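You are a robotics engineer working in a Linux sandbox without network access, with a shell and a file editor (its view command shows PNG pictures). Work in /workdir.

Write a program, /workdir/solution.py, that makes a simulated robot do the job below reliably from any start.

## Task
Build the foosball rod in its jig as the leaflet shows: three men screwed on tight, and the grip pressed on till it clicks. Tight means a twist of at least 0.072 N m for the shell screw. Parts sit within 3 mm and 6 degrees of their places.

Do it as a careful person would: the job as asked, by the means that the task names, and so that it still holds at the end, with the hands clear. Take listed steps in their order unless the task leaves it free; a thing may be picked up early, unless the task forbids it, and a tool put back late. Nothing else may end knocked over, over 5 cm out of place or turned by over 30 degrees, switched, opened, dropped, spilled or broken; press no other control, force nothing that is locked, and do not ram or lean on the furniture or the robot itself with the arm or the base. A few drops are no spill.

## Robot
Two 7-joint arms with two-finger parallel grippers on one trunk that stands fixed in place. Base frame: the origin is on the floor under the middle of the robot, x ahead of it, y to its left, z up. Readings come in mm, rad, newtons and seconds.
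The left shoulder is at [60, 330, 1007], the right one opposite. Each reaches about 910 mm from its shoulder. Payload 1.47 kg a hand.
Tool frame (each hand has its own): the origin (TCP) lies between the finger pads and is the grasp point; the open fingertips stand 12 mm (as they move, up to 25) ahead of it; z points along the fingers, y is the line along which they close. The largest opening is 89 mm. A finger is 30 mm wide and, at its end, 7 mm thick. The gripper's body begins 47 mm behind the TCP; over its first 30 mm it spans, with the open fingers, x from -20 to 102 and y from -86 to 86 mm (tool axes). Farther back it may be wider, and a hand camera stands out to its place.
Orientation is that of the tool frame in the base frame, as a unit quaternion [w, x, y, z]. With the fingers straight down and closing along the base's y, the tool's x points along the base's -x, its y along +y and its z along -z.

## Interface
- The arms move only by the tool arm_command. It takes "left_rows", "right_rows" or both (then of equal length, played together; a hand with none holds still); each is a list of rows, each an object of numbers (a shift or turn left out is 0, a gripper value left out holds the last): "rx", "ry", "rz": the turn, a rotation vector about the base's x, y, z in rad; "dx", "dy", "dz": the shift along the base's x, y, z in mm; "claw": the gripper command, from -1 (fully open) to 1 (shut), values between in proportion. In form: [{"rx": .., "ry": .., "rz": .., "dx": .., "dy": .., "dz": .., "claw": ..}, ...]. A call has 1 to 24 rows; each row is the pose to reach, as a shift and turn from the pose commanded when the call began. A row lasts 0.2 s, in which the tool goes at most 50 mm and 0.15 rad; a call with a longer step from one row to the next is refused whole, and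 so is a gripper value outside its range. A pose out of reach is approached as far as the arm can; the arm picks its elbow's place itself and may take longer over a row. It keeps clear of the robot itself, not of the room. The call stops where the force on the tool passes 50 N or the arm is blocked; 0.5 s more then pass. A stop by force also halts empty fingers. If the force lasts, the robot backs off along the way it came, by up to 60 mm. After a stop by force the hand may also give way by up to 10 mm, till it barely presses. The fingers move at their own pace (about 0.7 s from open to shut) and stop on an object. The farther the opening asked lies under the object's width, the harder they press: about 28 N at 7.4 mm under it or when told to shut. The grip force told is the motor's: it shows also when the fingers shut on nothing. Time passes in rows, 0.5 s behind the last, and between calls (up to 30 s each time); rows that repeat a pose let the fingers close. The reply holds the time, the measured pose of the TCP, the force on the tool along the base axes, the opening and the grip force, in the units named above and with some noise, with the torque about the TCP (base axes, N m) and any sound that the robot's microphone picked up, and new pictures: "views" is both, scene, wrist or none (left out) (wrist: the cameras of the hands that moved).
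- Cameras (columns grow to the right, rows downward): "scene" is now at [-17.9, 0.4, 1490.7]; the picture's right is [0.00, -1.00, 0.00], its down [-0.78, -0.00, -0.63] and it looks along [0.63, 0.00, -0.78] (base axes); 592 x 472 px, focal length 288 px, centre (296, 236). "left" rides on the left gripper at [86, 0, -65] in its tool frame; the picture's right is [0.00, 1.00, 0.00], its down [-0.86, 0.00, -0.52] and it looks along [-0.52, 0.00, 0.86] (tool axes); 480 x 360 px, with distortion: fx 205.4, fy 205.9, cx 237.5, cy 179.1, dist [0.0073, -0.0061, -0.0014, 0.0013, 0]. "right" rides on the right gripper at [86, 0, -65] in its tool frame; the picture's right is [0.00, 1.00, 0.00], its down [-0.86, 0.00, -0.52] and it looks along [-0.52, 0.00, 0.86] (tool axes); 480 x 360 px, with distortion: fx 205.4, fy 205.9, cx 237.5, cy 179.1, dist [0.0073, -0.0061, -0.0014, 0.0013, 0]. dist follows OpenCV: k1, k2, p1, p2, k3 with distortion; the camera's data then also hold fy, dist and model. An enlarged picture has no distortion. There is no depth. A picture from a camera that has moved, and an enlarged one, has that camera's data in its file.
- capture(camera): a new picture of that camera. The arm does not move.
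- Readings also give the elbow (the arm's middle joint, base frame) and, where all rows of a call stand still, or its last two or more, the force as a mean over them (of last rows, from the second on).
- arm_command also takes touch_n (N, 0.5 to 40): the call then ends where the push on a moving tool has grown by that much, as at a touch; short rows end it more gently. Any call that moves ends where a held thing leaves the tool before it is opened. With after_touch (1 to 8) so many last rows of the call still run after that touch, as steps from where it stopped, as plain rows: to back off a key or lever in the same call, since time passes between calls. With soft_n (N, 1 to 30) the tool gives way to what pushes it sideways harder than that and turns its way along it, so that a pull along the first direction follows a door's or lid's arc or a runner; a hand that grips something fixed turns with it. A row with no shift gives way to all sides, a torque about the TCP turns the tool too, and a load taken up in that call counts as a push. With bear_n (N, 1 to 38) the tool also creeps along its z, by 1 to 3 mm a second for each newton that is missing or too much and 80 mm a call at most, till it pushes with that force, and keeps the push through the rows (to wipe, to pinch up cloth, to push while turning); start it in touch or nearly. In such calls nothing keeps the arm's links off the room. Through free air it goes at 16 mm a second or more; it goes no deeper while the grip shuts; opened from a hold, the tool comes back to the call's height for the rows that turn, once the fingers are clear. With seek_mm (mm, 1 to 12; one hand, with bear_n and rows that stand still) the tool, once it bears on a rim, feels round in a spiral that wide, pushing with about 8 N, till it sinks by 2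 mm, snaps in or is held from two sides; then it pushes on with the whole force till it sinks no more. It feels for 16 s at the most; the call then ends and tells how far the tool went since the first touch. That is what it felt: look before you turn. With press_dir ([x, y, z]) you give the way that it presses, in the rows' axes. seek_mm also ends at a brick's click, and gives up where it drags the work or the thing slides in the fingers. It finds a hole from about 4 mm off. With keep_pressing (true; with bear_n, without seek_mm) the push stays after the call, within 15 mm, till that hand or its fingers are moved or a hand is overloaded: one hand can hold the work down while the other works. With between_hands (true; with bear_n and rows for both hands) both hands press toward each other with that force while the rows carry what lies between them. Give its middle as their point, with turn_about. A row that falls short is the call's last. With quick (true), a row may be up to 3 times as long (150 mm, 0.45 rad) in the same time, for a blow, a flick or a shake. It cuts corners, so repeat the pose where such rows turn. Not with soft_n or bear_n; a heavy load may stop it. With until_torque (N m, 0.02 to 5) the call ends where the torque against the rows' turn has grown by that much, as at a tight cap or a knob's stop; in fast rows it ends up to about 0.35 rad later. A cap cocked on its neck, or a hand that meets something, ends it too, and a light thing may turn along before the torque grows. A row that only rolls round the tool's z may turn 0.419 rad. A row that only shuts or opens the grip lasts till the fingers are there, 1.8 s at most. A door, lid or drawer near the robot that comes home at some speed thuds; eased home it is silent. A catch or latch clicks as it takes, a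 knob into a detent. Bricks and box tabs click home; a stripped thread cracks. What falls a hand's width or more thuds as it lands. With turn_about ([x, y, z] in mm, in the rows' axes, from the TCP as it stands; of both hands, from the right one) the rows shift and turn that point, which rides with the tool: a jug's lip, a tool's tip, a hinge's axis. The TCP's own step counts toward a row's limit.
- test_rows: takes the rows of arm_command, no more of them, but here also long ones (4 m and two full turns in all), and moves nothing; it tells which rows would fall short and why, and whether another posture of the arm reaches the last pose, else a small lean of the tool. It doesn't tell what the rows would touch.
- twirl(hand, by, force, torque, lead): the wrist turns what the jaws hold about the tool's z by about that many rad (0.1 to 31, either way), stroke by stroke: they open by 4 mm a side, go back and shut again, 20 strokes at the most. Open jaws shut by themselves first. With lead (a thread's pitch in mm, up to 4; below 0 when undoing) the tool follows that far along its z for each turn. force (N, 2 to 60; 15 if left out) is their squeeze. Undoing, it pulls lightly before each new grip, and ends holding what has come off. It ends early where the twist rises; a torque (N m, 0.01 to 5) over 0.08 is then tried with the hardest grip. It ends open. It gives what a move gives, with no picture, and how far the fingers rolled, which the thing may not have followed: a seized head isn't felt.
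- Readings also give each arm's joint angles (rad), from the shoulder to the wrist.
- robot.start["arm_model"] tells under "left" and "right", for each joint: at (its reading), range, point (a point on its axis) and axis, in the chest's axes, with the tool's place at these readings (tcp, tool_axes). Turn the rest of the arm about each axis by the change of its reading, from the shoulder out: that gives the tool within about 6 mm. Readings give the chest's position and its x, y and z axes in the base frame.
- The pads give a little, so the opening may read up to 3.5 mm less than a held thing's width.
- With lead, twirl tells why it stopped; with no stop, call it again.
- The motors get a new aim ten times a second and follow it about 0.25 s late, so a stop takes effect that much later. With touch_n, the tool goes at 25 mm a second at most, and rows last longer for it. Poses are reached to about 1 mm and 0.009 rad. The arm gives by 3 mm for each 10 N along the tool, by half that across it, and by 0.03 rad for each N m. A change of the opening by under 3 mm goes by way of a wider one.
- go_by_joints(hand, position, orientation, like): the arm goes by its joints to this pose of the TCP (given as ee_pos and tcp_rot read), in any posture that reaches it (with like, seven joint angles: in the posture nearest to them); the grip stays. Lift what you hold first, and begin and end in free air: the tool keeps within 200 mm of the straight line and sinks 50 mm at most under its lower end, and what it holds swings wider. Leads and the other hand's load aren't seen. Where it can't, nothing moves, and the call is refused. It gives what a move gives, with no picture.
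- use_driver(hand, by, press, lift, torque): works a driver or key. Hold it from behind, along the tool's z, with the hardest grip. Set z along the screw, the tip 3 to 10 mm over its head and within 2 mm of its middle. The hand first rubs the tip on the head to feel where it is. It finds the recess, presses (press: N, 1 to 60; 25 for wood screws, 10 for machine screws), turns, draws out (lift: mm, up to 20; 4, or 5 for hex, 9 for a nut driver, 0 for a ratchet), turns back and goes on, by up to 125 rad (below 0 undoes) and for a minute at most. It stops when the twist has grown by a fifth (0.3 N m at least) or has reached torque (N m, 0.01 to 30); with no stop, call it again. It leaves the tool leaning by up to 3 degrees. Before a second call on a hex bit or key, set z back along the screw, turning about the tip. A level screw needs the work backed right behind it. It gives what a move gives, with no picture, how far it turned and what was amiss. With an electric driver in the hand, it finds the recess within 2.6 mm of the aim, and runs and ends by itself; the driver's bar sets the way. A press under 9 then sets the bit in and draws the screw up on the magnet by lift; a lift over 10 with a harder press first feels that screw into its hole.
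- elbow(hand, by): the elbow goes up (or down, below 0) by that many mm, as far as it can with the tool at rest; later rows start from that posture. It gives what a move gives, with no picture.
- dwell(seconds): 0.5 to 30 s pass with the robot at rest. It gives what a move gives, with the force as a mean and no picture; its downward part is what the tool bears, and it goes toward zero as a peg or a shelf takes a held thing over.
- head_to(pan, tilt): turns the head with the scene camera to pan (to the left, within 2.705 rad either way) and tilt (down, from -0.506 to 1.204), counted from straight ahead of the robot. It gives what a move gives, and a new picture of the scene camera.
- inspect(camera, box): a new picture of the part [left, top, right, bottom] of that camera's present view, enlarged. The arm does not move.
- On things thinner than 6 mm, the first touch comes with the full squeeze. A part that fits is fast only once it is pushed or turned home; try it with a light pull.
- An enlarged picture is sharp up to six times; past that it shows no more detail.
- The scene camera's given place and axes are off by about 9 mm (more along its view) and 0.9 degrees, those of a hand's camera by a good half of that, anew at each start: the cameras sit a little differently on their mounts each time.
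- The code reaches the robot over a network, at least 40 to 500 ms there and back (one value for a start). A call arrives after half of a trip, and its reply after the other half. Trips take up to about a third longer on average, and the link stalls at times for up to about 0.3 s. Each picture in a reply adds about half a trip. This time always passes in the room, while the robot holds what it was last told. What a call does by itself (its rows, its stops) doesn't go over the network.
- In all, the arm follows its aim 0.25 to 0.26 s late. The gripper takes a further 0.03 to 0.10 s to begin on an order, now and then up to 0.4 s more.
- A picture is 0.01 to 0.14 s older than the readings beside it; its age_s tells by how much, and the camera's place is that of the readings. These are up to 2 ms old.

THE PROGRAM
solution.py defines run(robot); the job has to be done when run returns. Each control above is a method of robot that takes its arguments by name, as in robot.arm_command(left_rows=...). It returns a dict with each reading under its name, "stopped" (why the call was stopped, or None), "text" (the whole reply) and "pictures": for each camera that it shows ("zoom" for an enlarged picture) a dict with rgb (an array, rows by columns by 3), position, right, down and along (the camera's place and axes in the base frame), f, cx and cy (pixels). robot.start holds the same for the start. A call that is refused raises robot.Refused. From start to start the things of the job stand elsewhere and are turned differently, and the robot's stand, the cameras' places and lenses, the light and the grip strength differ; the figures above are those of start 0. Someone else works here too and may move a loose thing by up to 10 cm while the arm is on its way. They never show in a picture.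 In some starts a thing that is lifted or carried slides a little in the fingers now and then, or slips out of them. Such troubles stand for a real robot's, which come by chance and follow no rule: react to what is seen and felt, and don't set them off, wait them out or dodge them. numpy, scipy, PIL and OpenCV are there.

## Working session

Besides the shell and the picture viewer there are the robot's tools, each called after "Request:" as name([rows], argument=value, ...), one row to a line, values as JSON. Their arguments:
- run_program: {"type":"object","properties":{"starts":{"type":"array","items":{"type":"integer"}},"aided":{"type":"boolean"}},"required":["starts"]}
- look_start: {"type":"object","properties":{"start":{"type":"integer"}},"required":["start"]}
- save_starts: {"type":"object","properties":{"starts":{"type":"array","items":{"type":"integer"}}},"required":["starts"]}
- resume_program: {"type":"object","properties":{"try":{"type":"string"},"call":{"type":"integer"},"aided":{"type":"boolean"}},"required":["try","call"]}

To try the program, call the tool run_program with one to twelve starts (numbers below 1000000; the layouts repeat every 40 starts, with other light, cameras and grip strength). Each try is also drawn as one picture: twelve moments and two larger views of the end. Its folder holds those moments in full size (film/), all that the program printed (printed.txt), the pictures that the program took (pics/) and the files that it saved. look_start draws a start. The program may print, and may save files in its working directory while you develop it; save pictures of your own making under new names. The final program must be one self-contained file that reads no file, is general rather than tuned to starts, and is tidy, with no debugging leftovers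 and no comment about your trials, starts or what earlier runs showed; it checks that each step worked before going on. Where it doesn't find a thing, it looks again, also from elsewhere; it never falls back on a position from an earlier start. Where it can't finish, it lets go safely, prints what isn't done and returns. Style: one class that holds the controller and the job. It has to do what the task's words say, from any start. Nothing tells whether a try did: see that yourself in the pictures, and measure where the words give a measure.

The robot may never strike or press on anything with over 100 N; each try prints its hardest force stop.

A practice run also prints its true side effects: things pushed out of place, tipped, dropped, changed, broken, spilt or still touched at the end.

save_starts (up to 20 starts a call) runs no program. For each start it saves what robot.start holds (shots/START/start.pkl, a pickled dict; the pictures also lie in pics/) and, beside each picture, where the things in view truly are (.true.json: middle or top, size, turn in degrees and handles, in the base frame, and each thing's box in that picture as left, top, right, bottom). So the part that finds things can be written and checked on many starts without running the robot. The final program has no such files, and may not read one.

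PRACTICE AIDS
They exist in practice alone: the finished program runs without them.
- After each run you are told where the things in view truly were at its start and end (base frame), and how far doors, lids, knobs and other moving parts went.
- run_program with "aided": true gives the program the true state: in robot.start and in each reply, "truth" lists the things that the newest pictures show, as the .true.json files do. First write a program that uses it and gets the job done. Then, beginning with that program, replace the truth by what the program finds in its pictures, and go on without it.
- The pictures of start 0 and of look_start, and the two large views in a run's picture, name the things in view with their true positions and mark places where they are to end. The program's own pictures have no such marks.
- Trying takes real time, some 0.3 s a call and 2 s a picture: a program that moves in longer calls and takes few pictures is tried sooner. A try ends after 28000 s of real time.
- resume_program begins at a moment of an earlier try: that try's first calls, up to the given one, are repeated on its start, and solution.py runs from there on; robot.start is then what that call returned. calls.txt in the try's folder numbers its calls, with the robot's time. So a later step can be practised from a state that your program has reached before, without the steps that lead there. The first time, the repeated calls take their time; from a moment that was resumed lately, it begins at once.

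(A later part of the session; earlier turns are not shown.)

```bash
cd /workdir; sed -n 1,430p dev/p4_job.py
```

```text
    # ------------------------------------------------------------ what is where

    def support(self, points):
        """The height of the jig or the table under points."""
        x, y, _ = np.moveaxis(self.in_jig(points), -1, 0)
        return self.jig[2, 3] + np.max([np.where((a < x) & (x < b) & (c < y) & (y < d), top, -PLATE_THICK)
                                        for (a, b), (c, d), top in FIXTURES], 0)

    def loose(self, *kinds):
        return [thing for thing in self.things if thing.kind in kinds and not thing.done]

    def missing(self, *kinds):
        return [kind for kind in kinds if sum(thing.kind == kind for thing in self.things) < KIT[kind]]

    def known_bodies(self, leeway=0.0, bodies=BODIES):
        """All that is known to be there. The leeway widens loose things, and the long screwdriver most."""
        return self.leaflet + [apply(self.jig, mark) for mark in FIXTURE_MARKS] + [
            grown(apply(thing.pose, body), leeway * (0.5 if thing.done else 4 if thing.kind == "driver" else 1))
            for thing in self.things for body in bodies[thing.kind]]

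    def recognise(self, views, table, half):
        """Enters the things that rest squarely in the views; after the first time, those that have not moved."""
        earlier = self.loose(*KIT)
        self.things = [thing for thing in self.things if thing.done or thing.kind == "rod"]

        def add(found):
            for thing in found:
                middle = middle_of(thing)
                same = [old for old in earlier if old.sure and old.kind == thing.kind
                        and np.linalg.norm(middle_of(old) - middle) < 7 and abs(old.pose[:3, 0] @ thing.pose[:3, 0]) > 0.98]
                if (same or not self.surveyed) and self.missing(thing.kind) and all(
                        np.linalg.norm(middle - middle_of(other)) > (9 if other.kind == "screw" else 20)
                        for other in self.things):
                    self.things.append(same[0] if same else thing)

        add(find_drivers(views, table, half, self.support))
        add(find_red_parts(views, table, half, self.support))
        add(find_screws(views, table, half, self.support, self.known_bodies()))
        for old in earlier:
            if not any(old is thing for thing in self.things):
                self.last_seen.append((old.kind, np.r_[middle_of(old)[:2], self.support(middle_of(old)) + 10]))
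        self.surveyed = True

    def examine(self, point, kinds):
        """Looks at a spot from three sides, and enters what lies there of the missing things of some kinds."""
        radius, distance = {"screw": (40, 170), "driver": (130, 250)}.get(kinds[0], (85, 210))
        views = []
        for side in (0.6, 0, -0.6):
            hand = self.view_from(point, unit(UP + side * self.jig[:3, 1]), distance)
            if hand:
                views.append(self.look(hand, point + corners((-radius, radius), (-radius, radius), [0])))

        def search(kind, centre):
            known = self.known_bodies(3.0, NOT_RED) if kind == "screw" else self.known_bodies(1.0)
            return search_pose(views, kind, centre, self.support, [] if kind == "driver" else known)

        while len(views) > 1 and self.missing(*kinds):
            first, _ = max((search(kind, point) for kind in self.missing(*kinds)), key=lambda fit: fit[1])
            thing, score = search(first.kind, middle_of(first))
            if score < (1.25 if thing.kind == "screw" else 1.15) or any(
                    np.linalg.norm(middle_of(thing) - middle_of(other)) < 6 for other in self.things):
                return
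            self.things.append(thing)

    def look_for_strays(self, views, frame, half, hints=()):
        """Examines what the views show of missing things round a frame's origin, then the hinted spots."""
        for kinds in (("driver",), (*SHELLS, "grip"), ("screw",)):
            examined, near = [], 8 * SEARCH[kinds[0]][1]
            while self.missing(*kinds) and len(examined) < 8:
                points = find_patches(views, kinds[0], frame, half, self.known_bodies(1.5))[:len(examined) + 3]
                points += [point for kind, point in hints if kind in self.missing(*kinds)]
                points = [point for point in points if all(np.linalg.norm(point - other) > near for other in examined)]
                if not points:
                    break
                examined.append(points[0])
                self.examine(points[0], kinds)

    def survey(self):
        """Finds all that lies loose on the table."""
        self.park(*HANDS)
        views = self.table_views()
        table = shifted(self.jig, -UP * PLATE_THICK)
        middle, half = table @ pose((*np.mean(TABLE, 1), 0)), np.ptp(TABLE, axis=1) / 2
        if not any(thing.kind == "rod" for thing in self.things):
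            self.things.append(make_thing("rod", self.jig @ flat(ROD_ON_REST, np.pi / 2)))
        leaflet = find_leaflet(views, table)
        self.leaflet = [] if leaflet is None else [apply(leaflet, LEAFLET)]
        self.recognise(views, middle, half)

        def mark_clutter():
            points = find_clutter(views, table, self.known_bodies() + [apply(self.jig, body) for body in FIXTURE_BODIES])
            self.clutter = points if leaflet is None else np.vstack([points, apply(leaflet, LEAFLET_CLOUD)])

        mark_clutter()
        if self.missing(*KIT):
            self.look_for_strays(views, middle, half, self.last_seen[::-1])
            mark_clutter()
        self.last_seen = [(kind, point) for kind, point in self.last_seen if self.missing(kind)]

    def view_from(self, point, facing, distance):
        """Brings a hand's camera in front of a point of a surface; gives that hand, or None."""
        obstacles, options = tree_of(self.obstacles()), []
        for hand, twist, pitch in product(HANDS, np.linspace(-2.4, 2.4, 13), np.linspace(-0.25, 1.25, 7)):
            rotation = tool_axes(outward(hand, point) + twist) @ turn((0, pitch, 0))
            tool = pose(point - rotation @ apply(self.mounts[hand], (0, 0, distance)), rotation)
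            frontal = -facing @ rotation @ self.mounts[hand][:3, 2]
            if frontal > 0.35 and within_reach(hand, tool):
                options.append((0.1 * abs(twist) + 0.8 * abs(pitch) - frontal, hand, tool))
        for _, hand, tool in sorted(options, key=lambda option: option[0]):
            if self.clearance(tool, 45, obstacles) > 9:
                self.travel(hand, tool, 45)
                return hand
        return None

    def find(self, kind):
        """The loose things of a kind. Where none is known, the head looks again, then the hands do."""
        if not self.loose(kind):
            self.survey()
        for x, y in product((100, -85), (140, -140, 435, -435)):
            frame, half = self.jig @ pose((x, y, -PLATE_THICK)), np.array([115, 175])
            hand = not self.loose(kind) and self.view_from(frame[:3, 3], UP, 290)
            if hand:
                self.look_for_strays([self.look(hand, apply(frame, corners(*np.c_[-half, half], [0])))], frame, half)
        if not self.loose(kind):
            raise Trouble(f"no loose {NAMES[kind]} is to be seen")
        return self.loose(kind)

    def refit(self, hand, kind, guess, freedom, margin):
        """The pose of a thing that the hand's camera sees near a guess, and how much of it was seen."""
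        view = self.look(hand, grown(apply(guess, np.vstack(MODELS[kind].parts)), margin))
        if self.held[hand] and gap(self.held_pose(hand), guess) > 1:
            view.hidden += bodies_of(self.held[hand].kind, self.held_pose(hand))
        reaches = [reach for reach in (16, 8, 4, 2, 1, 0.7) if reach <= margin]
        place, share = fit_outline([view], MODELS[kind], guess, freedom, reaches)
        return Record(pose=place, share=share, view=view)

    def look_closely(self, hand, thing):
        """Corrects the pose of a resting thing; gives the view."""
        margin = 4 if thing.stray and thing.kind == "screw" else 12
        model = "standing screw" if is_standing(thing) else thing.kind
        seen = self.refit(hand, model, thing.pose, level_freedom(thing, 6.0), margin)
        if seen.share < 0.6 * min(thing.share, 0.85):
            thing.sure = False
            raise Trouble(f"the {NAMES[thing.kind]} is not where it was")
        thing.pose = seen.pose
        return seen.view

    # ---------------------------------------------------------------- planning

    def clearance(self, tool, opening, obstacles):
        """How far the hand at a pose keeps off the table and off a tree of points."""
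        over_table = apply(tool, hand_corners(opening)[16:])[:, 2].min() - self.jig[2, 3] + PLATE_THICK
        boxes, room = hand_boxes(opening), over_table
        for group in (boxes[:2], boxes[2:6], boxes[6:]):
            if room > 0:
                low, high = group[:, 0].min(0) - 10, group[:, 1].max(0) + 10
                near = obstacles.query_ball_point(apply(tool, (low + high) / 2), np.linalg.norm(high - low) / 2)
                points = apply(inverse(tool), obstacles.data[near])
                room = min(room, box_clearance(group, points[np.all((points > low) & (points < high), 1)]))
        return room

    def plan(self, thing, goals=None, square=True, hands=HANDS, obstacles=None):
        """The best grasp that lifts a thing from where it rests and sets it at one of the goals, or None.

        A goal is a cost and a pose; without goals the thing is only to be lifted.
        """
        points = self.obstacles(but=thing) if obstacles is None else obstacles
        beneath = points[:, 2] < apply(thing.pose, CLOUDS[thing.kind])[:, 2].min() + 1
        around = tree_of(points[~beneath | (np.linalg.norm(points - middle_of(thing), axis=1) > 70)])
        obstacles, best = tree_of(points), None
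        for cost, tool, width in sorted(grasp_options(thing, square), key=lambda option: option[0]):
            failures = sum(max(3 - gap(tool, failed) / 50, 1) for failed in self.failed_grasps
                           if np.linalg.norm((tool - failed)[:3, 3]) < 25)
            able = [hand for hand in hands if within_reach(hand, tool)]
            if failures >= 5 or not able or best and cost + failures >= best.cost:
                continue
            rooms = {play: self.clearance(tool, width + play, around) for play in (14.0, 7.0)}
            tightness, play = min(((max(6 - room, 0) / 3 + (14 - play) / 10, play)
                                   for play, room in rooms.items() if room > 0.5), default=(0, None))
            if play is None:
                continue
            grasp = inverse(held_as(thing, tool))
            ends = [(0, thing.pose, tool)] if goals is None else [(extra, goal, goal @ grasp) for extra, goal in goals]
            options = [(cost + failures + tightness + extra + strain(hand, tool) + strain(hand, end), hand, goal, end)
                       for extra, goal, end in ends for hand in able if within_reach(hand, end)]
            for total, hand, goal, end in sorted(options, key=lambda option: option[0]):
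                if not (best and total >= best.cost) and (goals is None or self.clearance(
                        shifted(end, UP * (12 if square else 1.5)), width + 7, obstacles) > 0.5):
                    best = Record(cost=total, hand=hand, thing=thing, grasp=inverse(thing.pose) @ tool,
                                  width=width, opening=width + play, goal=goal)
        return best

    def free_spots(self, thing, rest):
        """Level frames off the rod's line where a thing so resting has room all round; the handiest first."""
        obstacles = self.obstacles(but=thing)
        spots = [(-58, y + 17 * way, 0, way * np.pi / 2) for y, way in product((-95, 95), (-1, 1)) if thing.kind in SHELLS]
        yaws = (np.pi / 2,) if thing.kind == "grip" else np.arange(4) * np.pi / 2
        middle = self.in_jig(middle_of(thing))
        spots += sorted(product(range(-170, 200, 15), range(-570, 600, 30), [-PLATE_THICK], yaws),
                        key=lambda spot: np.linalg.norm(middle - spot[:3]))
        trees = {z: cKDTree(obstacles[obstacles[:, 2] > self.jig[2, 3] + z + 1][:, :2]) for z in (0, -PLATE_THICK)}
        for x, y, z, yaw in spots:
            spot = self.jig @ flat((x, y, z), yaw)
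            points = apply(spot @ rest, CLOUDS[thing.kind][::7])
            across, along, _ = self.in_jig(points).T
            if (np.abs(across).min() > (45 if z else 30) and across.min() > TABLE[0][0] + 10
                    and np.abs(along).max() < TABLE[1][1] - 15 and trees[z].query(points[:, :2])[0].min() > 14):
                yield spot

    # ---------------------------------------------------------------- handling

    def set_opening(self, opening, *hands):
        self.call("arm_command", **{hand + "_rows": [make_row(pose(), pose(), opening)] for hand in hands})

    def nudge(self, hand, shift, step=5.0, **options):
        """A straight shift from the pose last commanded, without a turn."""
        count = min(int(np.linalg.norm(shift) / step) + 1, 24)
        rows = [make_row(pose(), pose(np.multiply(shift, (i + 1) / count))) for i in range(count)]
        return self.call("arm_command", **{hand + "_rows": rows}, **options)["stopped"]

    def settle(self, hand, goal, tolerance, point=(0, 0, 25), axes=(1, 1, 0.5)):
        """Corrects the pose until a point of the tool is where it should be."""
        for attempt in range(10):
            tool = self.tool(hand)
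            error = apply(goal, point) - apply(tool, point)
            twist = turn_vector(goal[:3, :3] @ tool[:3, :3].T)
            askew = np.abs(twist).max() > 0.007 + 0.001 * attempt
            if np.linalg.norm(error * axes) < tolerance * (1 + attempt / 10) and not askew:
                return
            if self.force(hand) @ unit(error) < -6:
                return
            rotation = turn(0.6 * twist * askew)
            shift = 0.7 * error - (rotation - np.eye(3)) @ tool[:3, :3] @ point
            self.call("arm_command", **{hand + "_rows": [make_row(pose(), pose(shift, rotation))] * 2})

    def pick(self, plan):
        hand, thing = plan.hand, plan.thing
        self.failed_grasps.append(thing.pose @ plan.grasp)
        self.travel(hand, raised(hand, thing.pose @ plan.grasp, 50), plan.opening)
        self.look_closely(hand, thing)
        tool, thing.sure = thing.pose @ plan.grasp, False
        way = way_out(tool)
        self.go({hand: shifted(tool, way * 18)}, step=20)
        self.settle(hand, shifted(tool, way * 18), 1.0)
        touched = self.nudge(hand, tool[:3, 3] + way * 2 - self.tool(hand)[:3, 3], touch_n=4)
        if gap(self.tool(hand), tool) > 5:
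            self.nudge(hand, way * 30, step=10)
            raise Trouble(f"the fingers landed on something at the {NAMES[thing.kind]}")
        if not touched:
            self.settle(hand, tool, 0.6, axes=(0.7, 0.7, 1))
        self.set_opening(0, hand)
        if not -3.5 < self.opening(hand) - plan.width < 3:
            raise Trouble(f"the fingers did not get the {NAMES[thing.kind]}")
        self.failed_grasps.pop()
        thing.in_hand = held_as(thing, self.tool(hand))
        thing.gripped_width, self.held[hand] = self.opening(hand), thing
        if thing.kind == "driver" and self.driver_home is None:
            self.driver_home = thing.pose
        self.nudge(hand, UP * 25, step=10)
        self.check_load()

    def held_pose(self, hand):
        return self.tool(hand) @ self.held[hand].in_hand

    def carry(self, hand, place):
        self.travel(hand, place @ inverse(self.held[hand].in_hand))

    def look_in_hand(self, hand):
        thing = self.held[hand]
        model, freedom, margin = IN_HAND[thing.kind]
        seen = self.refit(hand, model, self.held_pose(hand), freedom, margin)
        if seen.share < 0.6:
            raise Trouble(f"the {NAMES[thing.kind]} has shifted in the fingers")
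        thing.in_hand = inverse(self.tool(hand)) @ seen.pose

    def let_go(self, hand, play=7.0):
        thing = self.held[hand]
        thing.pose, self.held[hand] = self.held_pose(hand), None
        self.set_opening(thing.gripped_width + 1 + play, hand)
        self.nudge(hand, way_out(self.tool(hand)) * 45, step=10)

    def put_down(self, hand, place):
        thing = self.held[hand]
        self.carry(hand, shifted(place, UP * 12))
        self.nudge(hand, -UP * 18, step=3, touch_n=2.5)
        self.let_go(hand)
        thing.pose, thing.sure = place, True
        if place is self.driver_home:
            self.driver_home = None

    def put_away(self, hand):
        """Puts what a hand holds back in its place, or on a free spot if it has none within reach."""
        thing, obstacles = self.held[hand], tree_of(self.obstacles())
        places = [self.driver_home] * (thing.kind == "driver") + [thing.pose] * (not thing.stray)
        rest = resting(thing)

        def is_handy(place):
            tool = shifted(place @ inverse(thing.in_hand), UP * 1.5)
            return within_reach(hand, tool) and self.clearance(tool, thing.gripped_width + 8, obstacles) > 0.5

        places = chain(places, (spot @ rest for spot in self.free_spots(thing, rest)))
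        self.put_down(hand, next(filter(is_handy, places), thing.pose))

    def plan_aside(self, thing, **use):
        """A plan that moves a thing to a spot from where it can be taken up for a use, as given to plan."""
        obstacles, rest = self.obstacles(but=thing), resting(thing)
        if self.plan(thing, square=False) is None:
            return None
        onward = ((self.plan(make_thing(thing.kind, spot @ rest), obstacles=obstacles, **use), spot @ rest)
                  for spot in self.free_spots(thing, rest))
        goals = ((plan.cost, place) for plan, place in onward if plan)
        return next(filter(None, (self.plan(thing, list(islice(goals, 12)), False) for _ in range(4))), None)

    def drag_way(self, thing, points):
        """A level shift after which a thing can be gripped, or else one toward free room."""
        cloud = apply(thing.pose, CLOUDS[thing.kind])
        walls = tree_of(points[points[:, 2] > cloud[:, 2].min() + 2, :2])

        def rooms(way):
            return [walls.query((cloud + share * way)[:, :2])[0].min() for share in (0, 0.15, 0.3, 0.6, 1)]

        def helps(way):
            return min(rooms(way)) > min(rooms(way)[0], 5) - 1 and self.plan(
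                make_thing(thing.kind, shifted(thing.pose, way)), square=False, obstacles=points)

        def cost(way):
            distance = min(np.linalg.norm((middle_of(thing) + way - SHOULDER[hand])[:2]) for hand in HANDS)
            return max(distance - 720, 0) / 4 - np.sqrt(rooms(way)).sum()

        ways = [way for length in (20, 35, 60, 100) for way in sorted(np.c_[ring(length), np.zeros(16)], key=cost)
                if self.in_jig(cloud + way)[:, 0].min() > TABLE[0][0]]
        return next(filter(helps, ways), ways[0])

    def drag(self, thing):
        """Draws a thing that is hemmed in or too far off, with a corner of the shut fingers."""
        points, cloud = self.obstacles(but=thing), apply(thing.pose, CLOUDS[thing.kind])
        obstacles, way = tree_of(points), self.drag_way(thing, points)
        aim = middle_of(thing) + UP * 30 - unit(way) * 6 * (thing.kind in ("grip", "driver"))
        spot, options = cloud[np.argmin(np.linalg.norm(cloud - aim, axis=1))], []
        for hand, heading, (pitch, aside) in product(HANDS, np.arange(16) * np.pi / 8, DRAG_LEANS):
            rotation = tool_axes(heading) @ turn((0, pitch, 0))
            tool = pose(spot + rotation @ (aside, 0, -finger_reach(0)), rotation)
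            if within_reach(hand, tool) and within_reach(hand, shifted(tool, way)):
                room = min(self.clearance(shifted(tool, share * way), 0, obstacles) for share in (0, 0.5, 1))
                if room > 0.5:
                    options.append((strain(hand, tool) + pitch + aside / 14 - min(room, 5), hand, tool))
        if options:
            _, hand, tool = min(options, key=lambda option: option[0])
            thing.sure = False
            self.travel(hand, shifted(tool, UP * 20), 0)
            self.settle(hand, shifted(tool, UP * 20), 0.8)
            self.nudge(hand, -UP * 26, step=2, touch_n=3)
            self.nudge(hand, way, step=3, bear_n=3, press_dir=[0, 0, -1], touch_n=5)
            self.nudge(hand, UP * 40, step=10)

    def set_aside(self, things, **use):
        plan = cheapest(self.plan_aside(thing, **use) for thing in things)
        if plan is None:
            self.drag(things[0])
            raise Trouble(f"the {NAMES[things[0].kind]} could not be gripped where it lay")
        self.pick(plan)
        self.put_down(plan.hand, plan.goal)

    def take(self, things, **use):
        """Takes up one of the things for a use, with a change of grip or of hand if need be."""
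        for _ in range(3):
            plan = cheapest(self.plan(thing, **use) for thing in things)
            if plan:
                self.pick(plan)
                return plan
            self.set_aside(things, **use)
        raise Trouble(f"no {NAMES[things[0].kind]} can be taken up")

    def turn_over(self, shell):
        """Sets an overturned shell on its edge, so that it sinks down right side up."""
        spots = islice(self.free_spots(shell, RESTING[shell.kind]), 60)
        plan = self.take([shell], square=False,
                         goals=[(index / 40, spot @ toppling(shell)) for index, spot in enumerate(spots)])
        self.put_down(plan.hand, plan.goal)
        shell.sure = False
        self.survey()

    def clear_away(self, is_in_the_way):
        """Moves aside the loose parts that are in the way."""
        for _ in range(8):
            thing = next(filter(is_in_the_way, self.loose(*SHELLS, "grip", "screw")), None)
            if thing is None:
                return
            if is_overturned(thing):
                self.turn_over(thing)
            else:
                self.set_aside([thing], goals=self.goals_of(thing.kind))
        raise Trouble("something stays in the way")

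    def fetch(self, kind, **use):
        """Takes up a thing of a kind; one that has strayed comes first, as it may be in the way."""
        for thing in filter(is_overturned, self.find(kind)):
            self.turn_over(thing)
        things = self.find(kind)
        return self.take([thing for thing in things if thing.stray] or things, **use)

    def slide_in(self, hand, place, way, rim, pecks, point=(0, 0, 0)):
        """Brings the held part to its place along a direction; where it lands on a rim, it tries beside."""
        thing = self.held[hand]
        goal = place @ inverse(thing.in_hand)

        def push(length, force):
            self.nudge(hand, way * length, step=1.5, touch_n=force)
            self.check_load()
            return way @ (goal - self.tool(hand))[:3, 3]

        self.go({hand: shifted(goal, -way * (rim + 3))}, step=10)
        for offset in pecks @ np.linalg.svd(way[None])[2][1:]:
            self.settle(hand, shifted(goal, offset - way * (rim + 2.5)), 0.4,
                        apply(thing.in_hand, point), 1 - 0.6 * np.abs(way))
            short = push(rim + 5, 3)
            if 0.4 * rim < short < rim - 1:
                short = push(short + 2, 6)
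            if short < rim / 2:
                return True
            self.nudge(hand, -way * (rim + 3 - short))
        self.nudge(hand, -way * 10)
        return False

    def feel_height(self, hand, point, force, opening=0.0):
        """Lowers the fingertips on a spot; gives how much higher than the point they met something."""
        tool = pose(point + UP * finger_reach(opening), self.tool(hand)[:3, :3])
        tool = shifted(tool, UP * (point[2] - self.lowest(hand, tool) + 0.25))
        self.go({hand: shifted(tool, UP * 16)}, opening=opening, hold=3)
```

```bash
cd /workdir; sed -n 431,870p dev/p4_job.py
```

```text
        self.nudge(hand, -UP * 24, step=2, touch_n=force)
        height = self.tool(hand)[2, 3] - tool[2, 3]
        self.nudge(hand, UP * 30, step=15)
        return height

    # ------------------------------------------------------------------ shells

    def home(self, nest):
        return self.jig @ pose((0, nest, SHELL_THICK))

    def tuck_in(self, hand, home):
        """Dips a corner of the held back shell into its nest, slides it to the rails and levels it."""
        axes = home[:3, :3]
        tilted = home @ pose(NEST_CORNER, turn(NEST_TILT)) @ pose(-NEST_CORNER) @ inverse(self.held[hand].in_hand)
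        for inset in (2.5, 4.0):
            start = shifted(tilted, axes @ (-inset - 0.5, -inset, 6))
            self.go({hand: start}, step=10)
            self.settle(hand, start, 0.8)
            self.nudge(hand, -UP * 9, step=1.5, touch_n=2.5)
            if (self.tool(hand) - tilted)[2, 3] < 2.4:
                for axis in (1, 0):
                    self.nudge(hand, axes[:, axis] * 9, step=1, touch_n=3)
                rows = [make_row(pose(), pose(axes @ (0.6, 0.6, 0), turn(axes @ NEST_TILT * -share)))
                        for share in np.linspace(0, 1, 7)]
                corner = apply(self.held_pose(hand), NEST_CORNER) - self.tool(hand)[:3, 3]
                self.call("arm_command", **{hand + "_rows": rows}, turn_about=corner.tolist(), touch_n=8)
                self.nudge(hand, -UP * 8, step=1, touch_n=5)
                self.check_load()
                if (self.held_pose(hand) - home)[2, 3] < 2.0:
                    return True
            self.nudge(hand, UP * 8, step=3)
        return False

    def seat_shell(self, kind, nest):
        home = self.home(nest)
        taken = cKDTree(apply(home, CLOUDS[kind]))
        self.clear_away(lambda thing: taken.query(apply(thing.pose, CLOUDS[thing.kind]))[0].min() < 12)
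        plan = self.fetch(kind, goals=[(0, home)])
        hand, shell = plan.hand, plan.thing
        for pecks in PECKS:
            self.carry(hand, shifted(home, UP * 30 + self.jig[:3, 1] * 65 * (-np.sign(nest) or SIDE[hand])))
            self.look_in_hand(hand)
            self.go({hand: shifted(home, UP * 30) @ inverse(shell.in_hand)})
            if self.tuck_in(hand, home) if kind == "back" else self.slide_in(hand, home, -UP, 6.0, pecks):
                break
        else:
            raise Trouble(f"the {NAMES[kind]} does not sink into its place")
        self.let_go(hand)
        seen = self.refit(hand, kind, home, (2, 2, 2, 0.1, 0.1, 0.05), 8)
        error = inverse(home) @ seen.pose
        if (seen.share < 0.6 or np.abs(error[:2, 3]).max() > 3 or np.abs(turn_vector(error[:3, :3])).max() > 0.06
                or kind == "front" and self.feel_height(hand, apply(home, (-2, 0, SHELL_THICK)), 10) > 2.0):
            shell.pose = seen.pose
            self.set_aside([shell], goals=[(0, home)])
            raise Trouble(f"the {NAMES[kind]} did not lie flat in its place")
        shell.pose, shell.done = home, True

    # --------------------------------------------------------------------- rod

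    def rod_home(self):
        return self.jig @ flat((0, STOP_FACE - ROD_LENGTH / 2, SHELL_THICK), np.pi / 2)

    def goals_of(self, kind):
        if kind == "grip":
            return [(0, self.rod_home() @ pose((-(ROD_LENGTH + GRIP_LENGTH) / 2 - 10, 0, 0)))]
        if kind == "screw":
            return self.screw_goals(NESTS[1])
        return [(0, self.home(nest)) for nest in NESTS]

    def is_by_rod(self, thing):
        """Whether the rod, once in the jig, would cover a thing or hem it in."""
        x, y, z = self.in_jig(apply(thing.pose, CLOUDS[thing.kind])).T
        distance = np.abs(x[np.abs(y) < ROD_LENGTH / 2 + 12]).min(initial=99)
        return distance < (32 if z.max() > 2 else 13) or distance < 40 and not self.plan(
            thing, square=False, obstacles=np.vstack([self.obstacles(but=thing), apply(self.rod_home(), CLOUDS["rod"])]))

    def rod_grasp(self, hand, rod, roll):
        """Where along the rod a hand has most room: its poses where the rod lies and in the jig."""
        obstacles, options = tree_of(self.obstacles(but=rod)), []
        for along in np.arange(310, 391, 10) * SIDE[hand]:
            tools = [place @ pose((along, 0, 0), tool_axes((hand == "right") * np.pi, (-angle, 0, 0)))
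                     @ pose((0, 0, 8.5 - finger_reach(2 * ROD_RADIUS)))
                     for place, angle in ((rod.pose, roll), (self.rod_home(), 0))]
            room = min(self.clearance(tools[0], 34, obstacles), self.clearance(tools[1], 26, obstacles))
            if min(reach_margin(hand, tool) for tool in tools) > 15:
                options.append((min(room, 8) - abs(abs(along) - 340) / 100, tools))
        return max(options, key=lambda option: option[0], default=(None, None))[1]

    def lay_rod(self):
        self.clear_away(self.is_by_rod)
        rod, along = self.loose("rod")[0], self.jig[:3, 1]
        for roll in np.arange(0, 0.6, 0.06):
            grasps = {hand: self.rod_grasp(hand, rod, roll) for hand in HANDS}
            if all(grasps.values()):
                break
        else:
            raise Trouble("the rod is out of reach")
        starts, ends = ({hand: grasps[hand][i] for hand in HANDS} for i in (0, 1))

        def both(poses, shift):
            return {hand: shifted(poses[hand], shift) for hand in HANDS}

        for hand in HANDS:
            self.travel(hand, raised(hand, starts[hand], 50), 36, alone=False)
        seen = self.refit("left", "bumper", rod.pose, (8, 2, 0.5, 0.001, 0.001, 0.001), 16)
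        if seen.share < 0.5 or gap(seen.pose, rod.pose) > 5:
            raise Trouble("the rod is not where it was")
        self.go(both(starts, UP * 20), step=15, hold=1)
        for hand in HANDS:
            self.settle(hand, shifted(starts[hand], UP * 20), 1.0)
        self.move(starts, step=5, touch_n=5)
        if any(gap(self.tool(hand), starts[hand]) > 5 for hand in HANDS):
            raise Trouble("the fingers landed on something at the rod")
        for hand in HANDS:
            self.settle(hand, starts[hand], 0.7)
        self.set_opening(0, *HANDS)
        if any(abs(self.opening(hand) - 2 * ROD_RADIUS) > 3 for hand in HANDS):
            raise Trouble("the fingers did not get the rod")
        for hand in HANDS:
            self.held[hand] = Record(kind="rod", pose=rod.pose, in_hand=inverse(self.tool(hand)) @ rod.pose,
                                     gripped_width=self.opening(hand))
        self.go(both(starts, UP * 38), step=10)
        self.go(both(ends, UP * 28 - along * 8), step=15)
        self.go(both(ends, UP * 10 - along * 8), step=8, hold=1)
        if not self.move(both(ends, UP * 10 + along * 20), step=1.5, touch_n=4):
            raise Trouble("the rod does not meet the stop")
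        ends = {hand: shifted(ends[hand], along * (along @ (self.tool(hand) - ends[hand])[:3, 3] - 0.4)) for hand in HANDS}
        for hand in HANDS:
            self.settle(hand, shifted(ends[hand], UP * 8), 0.6)
        self.move(both(ends, -UP * 2), step=1.5, touch_n=5)
        self.held = dict.fromkeys(HANDS)
        self.set_opening(26, *HANDS)
        self.go({hand: shifted(self.tool(hand), UP * 50) for hand in HANDS}, step=15)
        seen = self.refit("left", "bumper", self.rod_home(), (8, 2, 2, 0.001, 0.001, 0.001), 8)
        if seen.share < 0.5 or gap(seen.pose, self.rod_home()) > 4:
            raise Trouble("the rod does not lie in the grooves against the stop")
        rod.pose, rod.done = self.rod_home(), True

    # ------------------------------------------------------------------ screws

    def screw_goals(self, nest):
        hole = apply(self.home(nest), HOLE)
        return [(0, pose(hole - UP * 8, turn(UP * angle) @ STANDING)) for angle in np.arange(12) * np.pi / 6]

    def locate_hole(self, hand, nest):
        """The top of a man's screw hole, as this hand's camera sees it."""
        seen = self.refit(hand, "front", shifted(self.home(nest), UP * 0.7), (1.5, 1.5, 0.05, 0.001, 0.001, 0.02), 6)
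        if seen.share < 0.5:
            raise Trouble("the man is not to be seen in his nest")
        return apply(seen.pose, HOLE)

    def stand_over(self, nest):
        """Takes the nearer hand over a man's screw hole; gives that hand and the hole."""
        hole = apply(self.home(nest), HOLE)
        tools = {hand: pose(hole + UP * finger_reach(17), tool_axes(outward(hand, hole))) for hand in HANDS}
        hand = max(HANDS, key=lambda hand: reach_margin(hand, tools[hand]))
        self.travel(hand, raised(hand, tools[hand], 35), 30)
        return hand, self.locate_hole(hand, nest)

    def feel_for_screw(self, nest):
        """Feels whether a screw sticks out of a man's hole, and takes note of what is so."""
        hand, hole = self.stand_over(nest)
        felt = 2.5 < 8 + self.feel_height(hand, hole + UP * 8, 3) < 20
        self.things = [thing for thing in self.things if thing.kind != "screw" or not (felt or thing.done)
                       or np.linalg.norm((middle_of(thing) - hole)[:2]) > 15]
        if felt:
            self.things.append(make_thing("screw", pose(hole - UP * 20, STANDING), done=True))
        return felt

    def insert_screw(self, nest):
        plan = self.fetch("screw", goals=self.screw_goals(nest))
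        self.holes_tried.add(nest)
        for pecks in PECKS:
            self.carry(plan.hand, shifted(plan.goal, UP * 16))
            self.look_in_hand(plan.hand)
            place = pose(self.locate_hole(plan.hand, nest) - UP * 12, plan.goal[:3, :3])
            if self.slide_in(plan.hand, place, -UP, 12.0, pecks):
                self.let_go(plan.hand)
                return
        raise Trouble("the screw does not go into its hole")

    def start_screw(self, nest):
        """Puts a screw into a man's hole, unless one has fallen or been put there, and runs it down."""
        if not (nest in self.holes_tried and self.feel_for_screw(nest)):
            try:
                self.insert_screw(nest)
            except Slipped as slip:
                print(slip)
            if not self.feel_for_screw(nest):
                raise Trouble("no screw stands in the hole")
        self.run_down(nest)

    def run_down(self, nest):
        """Turns a screw down to the shell with the fingers."""
        hand, hole = self.stand_over(nest)
        hole[2] += self.feel_height(hand, hole, 3, opening=17)
        tool = pose(hole + UP * finger_reach(17), tool_axes(outward(hand, hole)))
        for index, (clear, by, lead) in enumerate([(5.0, 18.8, 0.6), (3.0, 18.8, 0.5)] + [(1.5, 9.0, 0.01)] * 5):
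            self.go({hand: shifted(tool, UP * 16)}, opening=17, hold=2)
            self.go({hand: shifted(tool, UP * clear)}, step=4)
            self.settle(hand, shifted(tool, UP * clear), 0.6, axes=(0.7, 0.7, 1))
            firm = {"force": 60, "torque": 0.1} if index >= 2 else {}
            seated = self.call("twirl", hand=hand, by=by, lead=lead, **firm)["stopped"]
            self.nudge(hand, UP * 15)
            self.go({hand: shifted(tool, UP * 20)})
            if firm:
                proud = self.feel_height(hand, hole, 3) - HEAD_HEIGHT
                if proud < 0.7 and seated:
                    break
        if not -1.5 < proud < 1.2:
            raise Trouble("the screw's head has not come down on the shell")

    def driver_tip(self, hand):
        return apply(self.held_pose(hand), DRIVER_TIP)

    def twist_felt(self, hand, head):
        """The torque that the screw puts up against the screwdriver; a high one is read several times."""
        values = []
        while True:
            arm = (head - self.tool(hand)[:3, 3]) / 1000
            values.append(self.readings[hand + "_ft_torque"][2] - np.cross(arm, self.force(hand))[2])
            if len(values) == 6 or abs(np.mean(values)) < 0.4 * TWIST:
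                return np.mean(values)
            self.call("dwell", seconds=0.5)

    def turn_driver(self, hand, head, angle):
        """Circles clockwise round a screw while pressing the screwdriver into it."""
        angles = np.linspace(0, angle, int(abs(angle) / 0.04) + 2)[1:]
        self.call("arm_command", **{hand + "_rows": [make_row(pose(), flat((0, 0, 0), -a)) for a in angles]},
                  bear_n=10, press_dir=[0, 0, -1], keep_pressing=True,
                  turn_about=(head - self.tool(hand)[:3, 3]).tolist())
        self.check_load()

    def sweep(self, hand, head, last):
        """Turns the screw until the fingers point to an azimuth; tells whether it became tight on the way."""
        twist = 0.0
        for _ in range(14):
            left = wrap(azimuth_of(self.tool(hand)) - last)
            if left < 0.08 or twist >= TWIST:
                break
            self.turn_driver(hand, head, min(left, 0.3 if twist < 0.7 * TWIST else 0.2))
            if np.linalg.norm(self.driver_tip(hand) - head) > 7 or np.hypot(*self.force(hand)[:2]) > 5:
                break
            twist = self.twist_felt(hand, head)
        if twist > 0.4 * TWIST:
            self.turn_driver(hand, head, -min(twist / WIND_UP, 0.2))
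        return twist >= TWIST

    def set_driver(self, hand, nest, azimuth):
        """Sets the screwdriver's tip into the screw's recess, and gives that place."""
        driver, head = self.held[hand], apply(self.home(nest), HOLE) + UP * HEAD_HEIGHT
        for _ in range(3):
            self.circle(hand, apply(self.jig, (-55, nest + 70 * (-np.sign(nest) or SIDE[hand]), 42)), outward(hand, head))
            self.look_in_hand(hand)
            blade = self.refit(hand, "blade", self.held_pose(hand), (0.1, 0.3, 0.3, 0.001, 0.012, 0.012), 2.5)
            if blade.share > 0.6:
                driver.in_hand = inverse(self.tool(hand)) @ blade.pose
            self.circle(hand, head + UP * 12, azimuth)
            head = self.locate_hole(hand, nest) + UP * HEAD_HEIGHT
            self.circle(hand, head + UP * 5, azimuth)
            self.settle(hand, driving_pose(driver.in_hand, head + UP * 4, azimuth), 0.5, apply(driver.in_hand, DRIVER_TIP))
            self.nudge(hand, -UP * 14, step=1, touch_n=3)
            early = self.driver_tip(hand)[2] - head[2]
            if abs(early) < 2.5:
                return head
            driver.in_hand = driver.in_hand @ pose((early * (1 if early > 0 else 0.5), 0, 0))
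            self.nudge(hand, UP * 14)
        raise Trouble("the screwdriver's tip does not find the screw")

    def draw_driver(self, hand, head):
        """Takes the push off and lifts the tip out of the recess, rocking it where it sticks."""
        clear = self.driver_tip(hand)[2] + 4.5
        self.nudge(hand, UP * 16, step=2, touch_n=3)
        for _ in range(8):
            if self.driver_tip(hand)[2] > clear:
                return
            slack = np.clip(self.twist_felt(hand, head) / WIND_UP, -0.15, 0.15)
            rows = [make_row(pose(), flat(UP * 0.35 * i, slack * min(i / 3, 1) + 0.04 * np.sin(i * np.pi / 3)))
                    for i in range(1, 25)]
            self.call("arm_command", **{hand + "_rows": rows}, touch_n=3,
                      turn_about=(head - self.tool(hand)[:3, 3]).tolist())
        raise Trouble("the screwdriver sticks in the screw")

    def hold_upright(self, hand, head, upright):
        """Swings the screwdriver, over the jig, between slanting and standing above a screw."""
        heading = outward(hand, head)
        slanting = pose(head + turn(UP * heading) @ (20, 0, 170), tool_axes(heading) @ turn((0, 0.4, 0)))
        if upright:
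            self.travel(hand, slanting)
            self.swing_to(hand, driving_pose(self.held[hand].in_hand, head + UP * 60, heading), wrist_bend=-0.7)
        else:
            self.nudge(hand, UP * 25, step=8)
            self.circle(hand, head + UP * 50, heading)
            self.swing_to(hand, slanting)

    def circle(self, hand, tip, azimuth):
        """Brings the upright screwdriver's tip to a point, with the hand going round it."""
        start, first, in_hand = self.driver_tip(hand), azimuth_of(self.tool(hand)), self.held[hand].in_hand
        change = wrap(azimuth - first)
        count = min(int(max(abs(change) / 0.1, np.linalg.norm(tip - start) / 15)) + 3, 23)
        self.follow(hand, [driving_pose(in_hand, start + share * (tip - start), first + share * change)
                           for share in np.r_[np.linspace(0, 1, count + 1)[1:], 1]])
        self.check_load()

    def tighten(self, nest):
        head = apply(self.home(nest), HOLE) + UP * HEAD_HEIGHT
        spans = {hand: driving_span(hand, head) for hand in HANDS}
        hands = [hand for hand in HANDS if spans[hand] > min(max(spans.values()), 1.0) - 0.07]
        plan = self.fetch("driver", hands=hands)
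        hand, heading = plan.hand, outward(plan.hand, head)
        self.hold_upright(hand, head, True)
        try:
            for _ in range(SWEEPS):
                head = self.set_driver(hand, nest, heading + spans[hand])
                tight = self.sweep(hand, head, heading - spans[hand])
                self.draw_driver(hand, head)
                if tight:
                    break
            else:
                raise Trouble("the screw does not get tight")
            self.locate_hole(hand, nest)
        finally:
            if self.held[hand]:
                self.hold_upright(hand, head, False)
        self.put_away(hand)

    def return_driver(self):
        if self.driver_home is not None:
            plan = self.fetch("driver", goals=[(0, self.driver_home)], square=False)
            self.put_down(plan.hand, plan.goal)

    # -------------------------------------------------------------------- grip

    def find_mouth(self, grip):
        """Looks at the grip's ends, and turns its frame so that x points to the open one."""
        contrasts = [0.1, 0.1]
        for index in (0, 1):
            end = flat((0, 0, 0), index * np.pi) @ pose((GRIP_LENGTH / 2, 0, 0))
            hand = self.view_from((grip.pose @ end)[:3, 3], (grip.pose @ end)[:3, 0], 190)
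            if hand:
                view = self.look_closely(hand, grip)
                contrasts[index] = bore_contrast(view, grip.pose @ end)
        if contrasts[0] == contrasts[1]:
            raise Trouble("the grip's open end is not to be seen")
        grip.pose = grip.pose @ flat((0, 0, 0), np.argmax(contrasts) * np.pi)

    def press_grip(self):
        rod = self.rod_home()
        along, mouth = rod[:3, 0], (GRIP_LENGTH / 2, 0, 0)
        for grip in self.find("grip"):
            self.find_mouth(grip)
        plan = self.fetch("grip", goals=self.goals_of("grip"))
        hand, grip = plan.hand, plan.thing
        for pecks in PECKS:
            self.carry(hand, plan.goal)
            self.look_in_hand(hand)
            if self.slide_in(hand, plan.goal @ pose((20, 0, 0)), along, 11.0, pecks, mouth):
                break
        else:
            raise Trouble("the grip does not go on the rod")
        self.heard = ""
        self.nudge(hand, along * (GRIP_DEPTH - 14), step=4, touch_n=8)
        for _ in range(8):
            if self.heard or -self.force(hand) @ along > 22:
                break
            self.nudge(hand, along * 3, step=1)
        depth = apply(inverse(rod), apply(self.held_pose(hand), mouth))[0] + ROD_LENGTH / 2
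        self.nudge(hand, -along * max(-self.force(hand) @ along, 0) * 0.2)
        if not self.heard and not self.nudge(hand, -along * (depth + 15), step=4, touch_n=8):
            raise Trouble("the grip has not clicked home")
        self.let_go(hand)
        if depth < GRIP_DEPTH - 5:
            raise Trouble("the grip sticks part of the way")
        grip.done = True

    # --------------------------------------------------------------------- job

    def prepare(self):
        self.park(*HANDS)
        self.locate_jig()
        for hand in HANDS:
            self.calibrate(hand)
        self.survey()

    def free_hands(self):
        """Puts back whatever the hands hold and lifts them clear."""
        for hand in HANDS:
            if self.held[hand]:
                self.put_away(hand)
            elif self.readings[hand + "_grasp_force"] > 5 and self.opening(hand) > 3:
                self.set_opening(self.opening(hand) + 8, hand)
                self.nudge(hand, UP * 45, step=10)

    def attempt(self, name, step):
        for tries in range(ATTEMPTS):
            try:
                if tries:
                    self.free_hands()
                    if self.jig is not None:
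                        self.survey()
                step()
                return True
            except (Trouble, self.robot.Refused) as trouble:
                print(f"{name}: {trouble}")
        return False

    def steps(self):
        right, middle, left = ((name, nest) for name, nest in zip(("right", "middle", "left"), NESTS))
        yield "finding the jig", self.prepare
        for name, nest in (left, middle, right):
            yield f"the {name} back shell", partial(self.seat_shell, "back", nest)
        yield "the rod", self.lay_rod
        for name, nest in (right, middle, left):
            yield f"the {name} front shell", partial(self.seat_shell, "front", nest)
        for name, nest in (middle, left, right):
            yield f"starting the {name} screw", partial(self.start_screw, nest)
            yield f"tightening the {name} screw", partial(self.tighten, nest)
        yield "putting the screwdriver back", self.return_driver
        yield "the grip", self.press_grip

    def run(self):
        steps = list(self.steps())
        while steps and self.attempt(*steps[0]):
            steps.pop(0)
        try:
            self.free_hands()
            self.park(*HANDS)
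        except (Trouble, self.robot.Refused) as trouble:
            print(f"clearing the hands: {trouble}")
        print("Not done: " + "; ".join(name for name, _ in steps) if steps else "The rod is built.")
```

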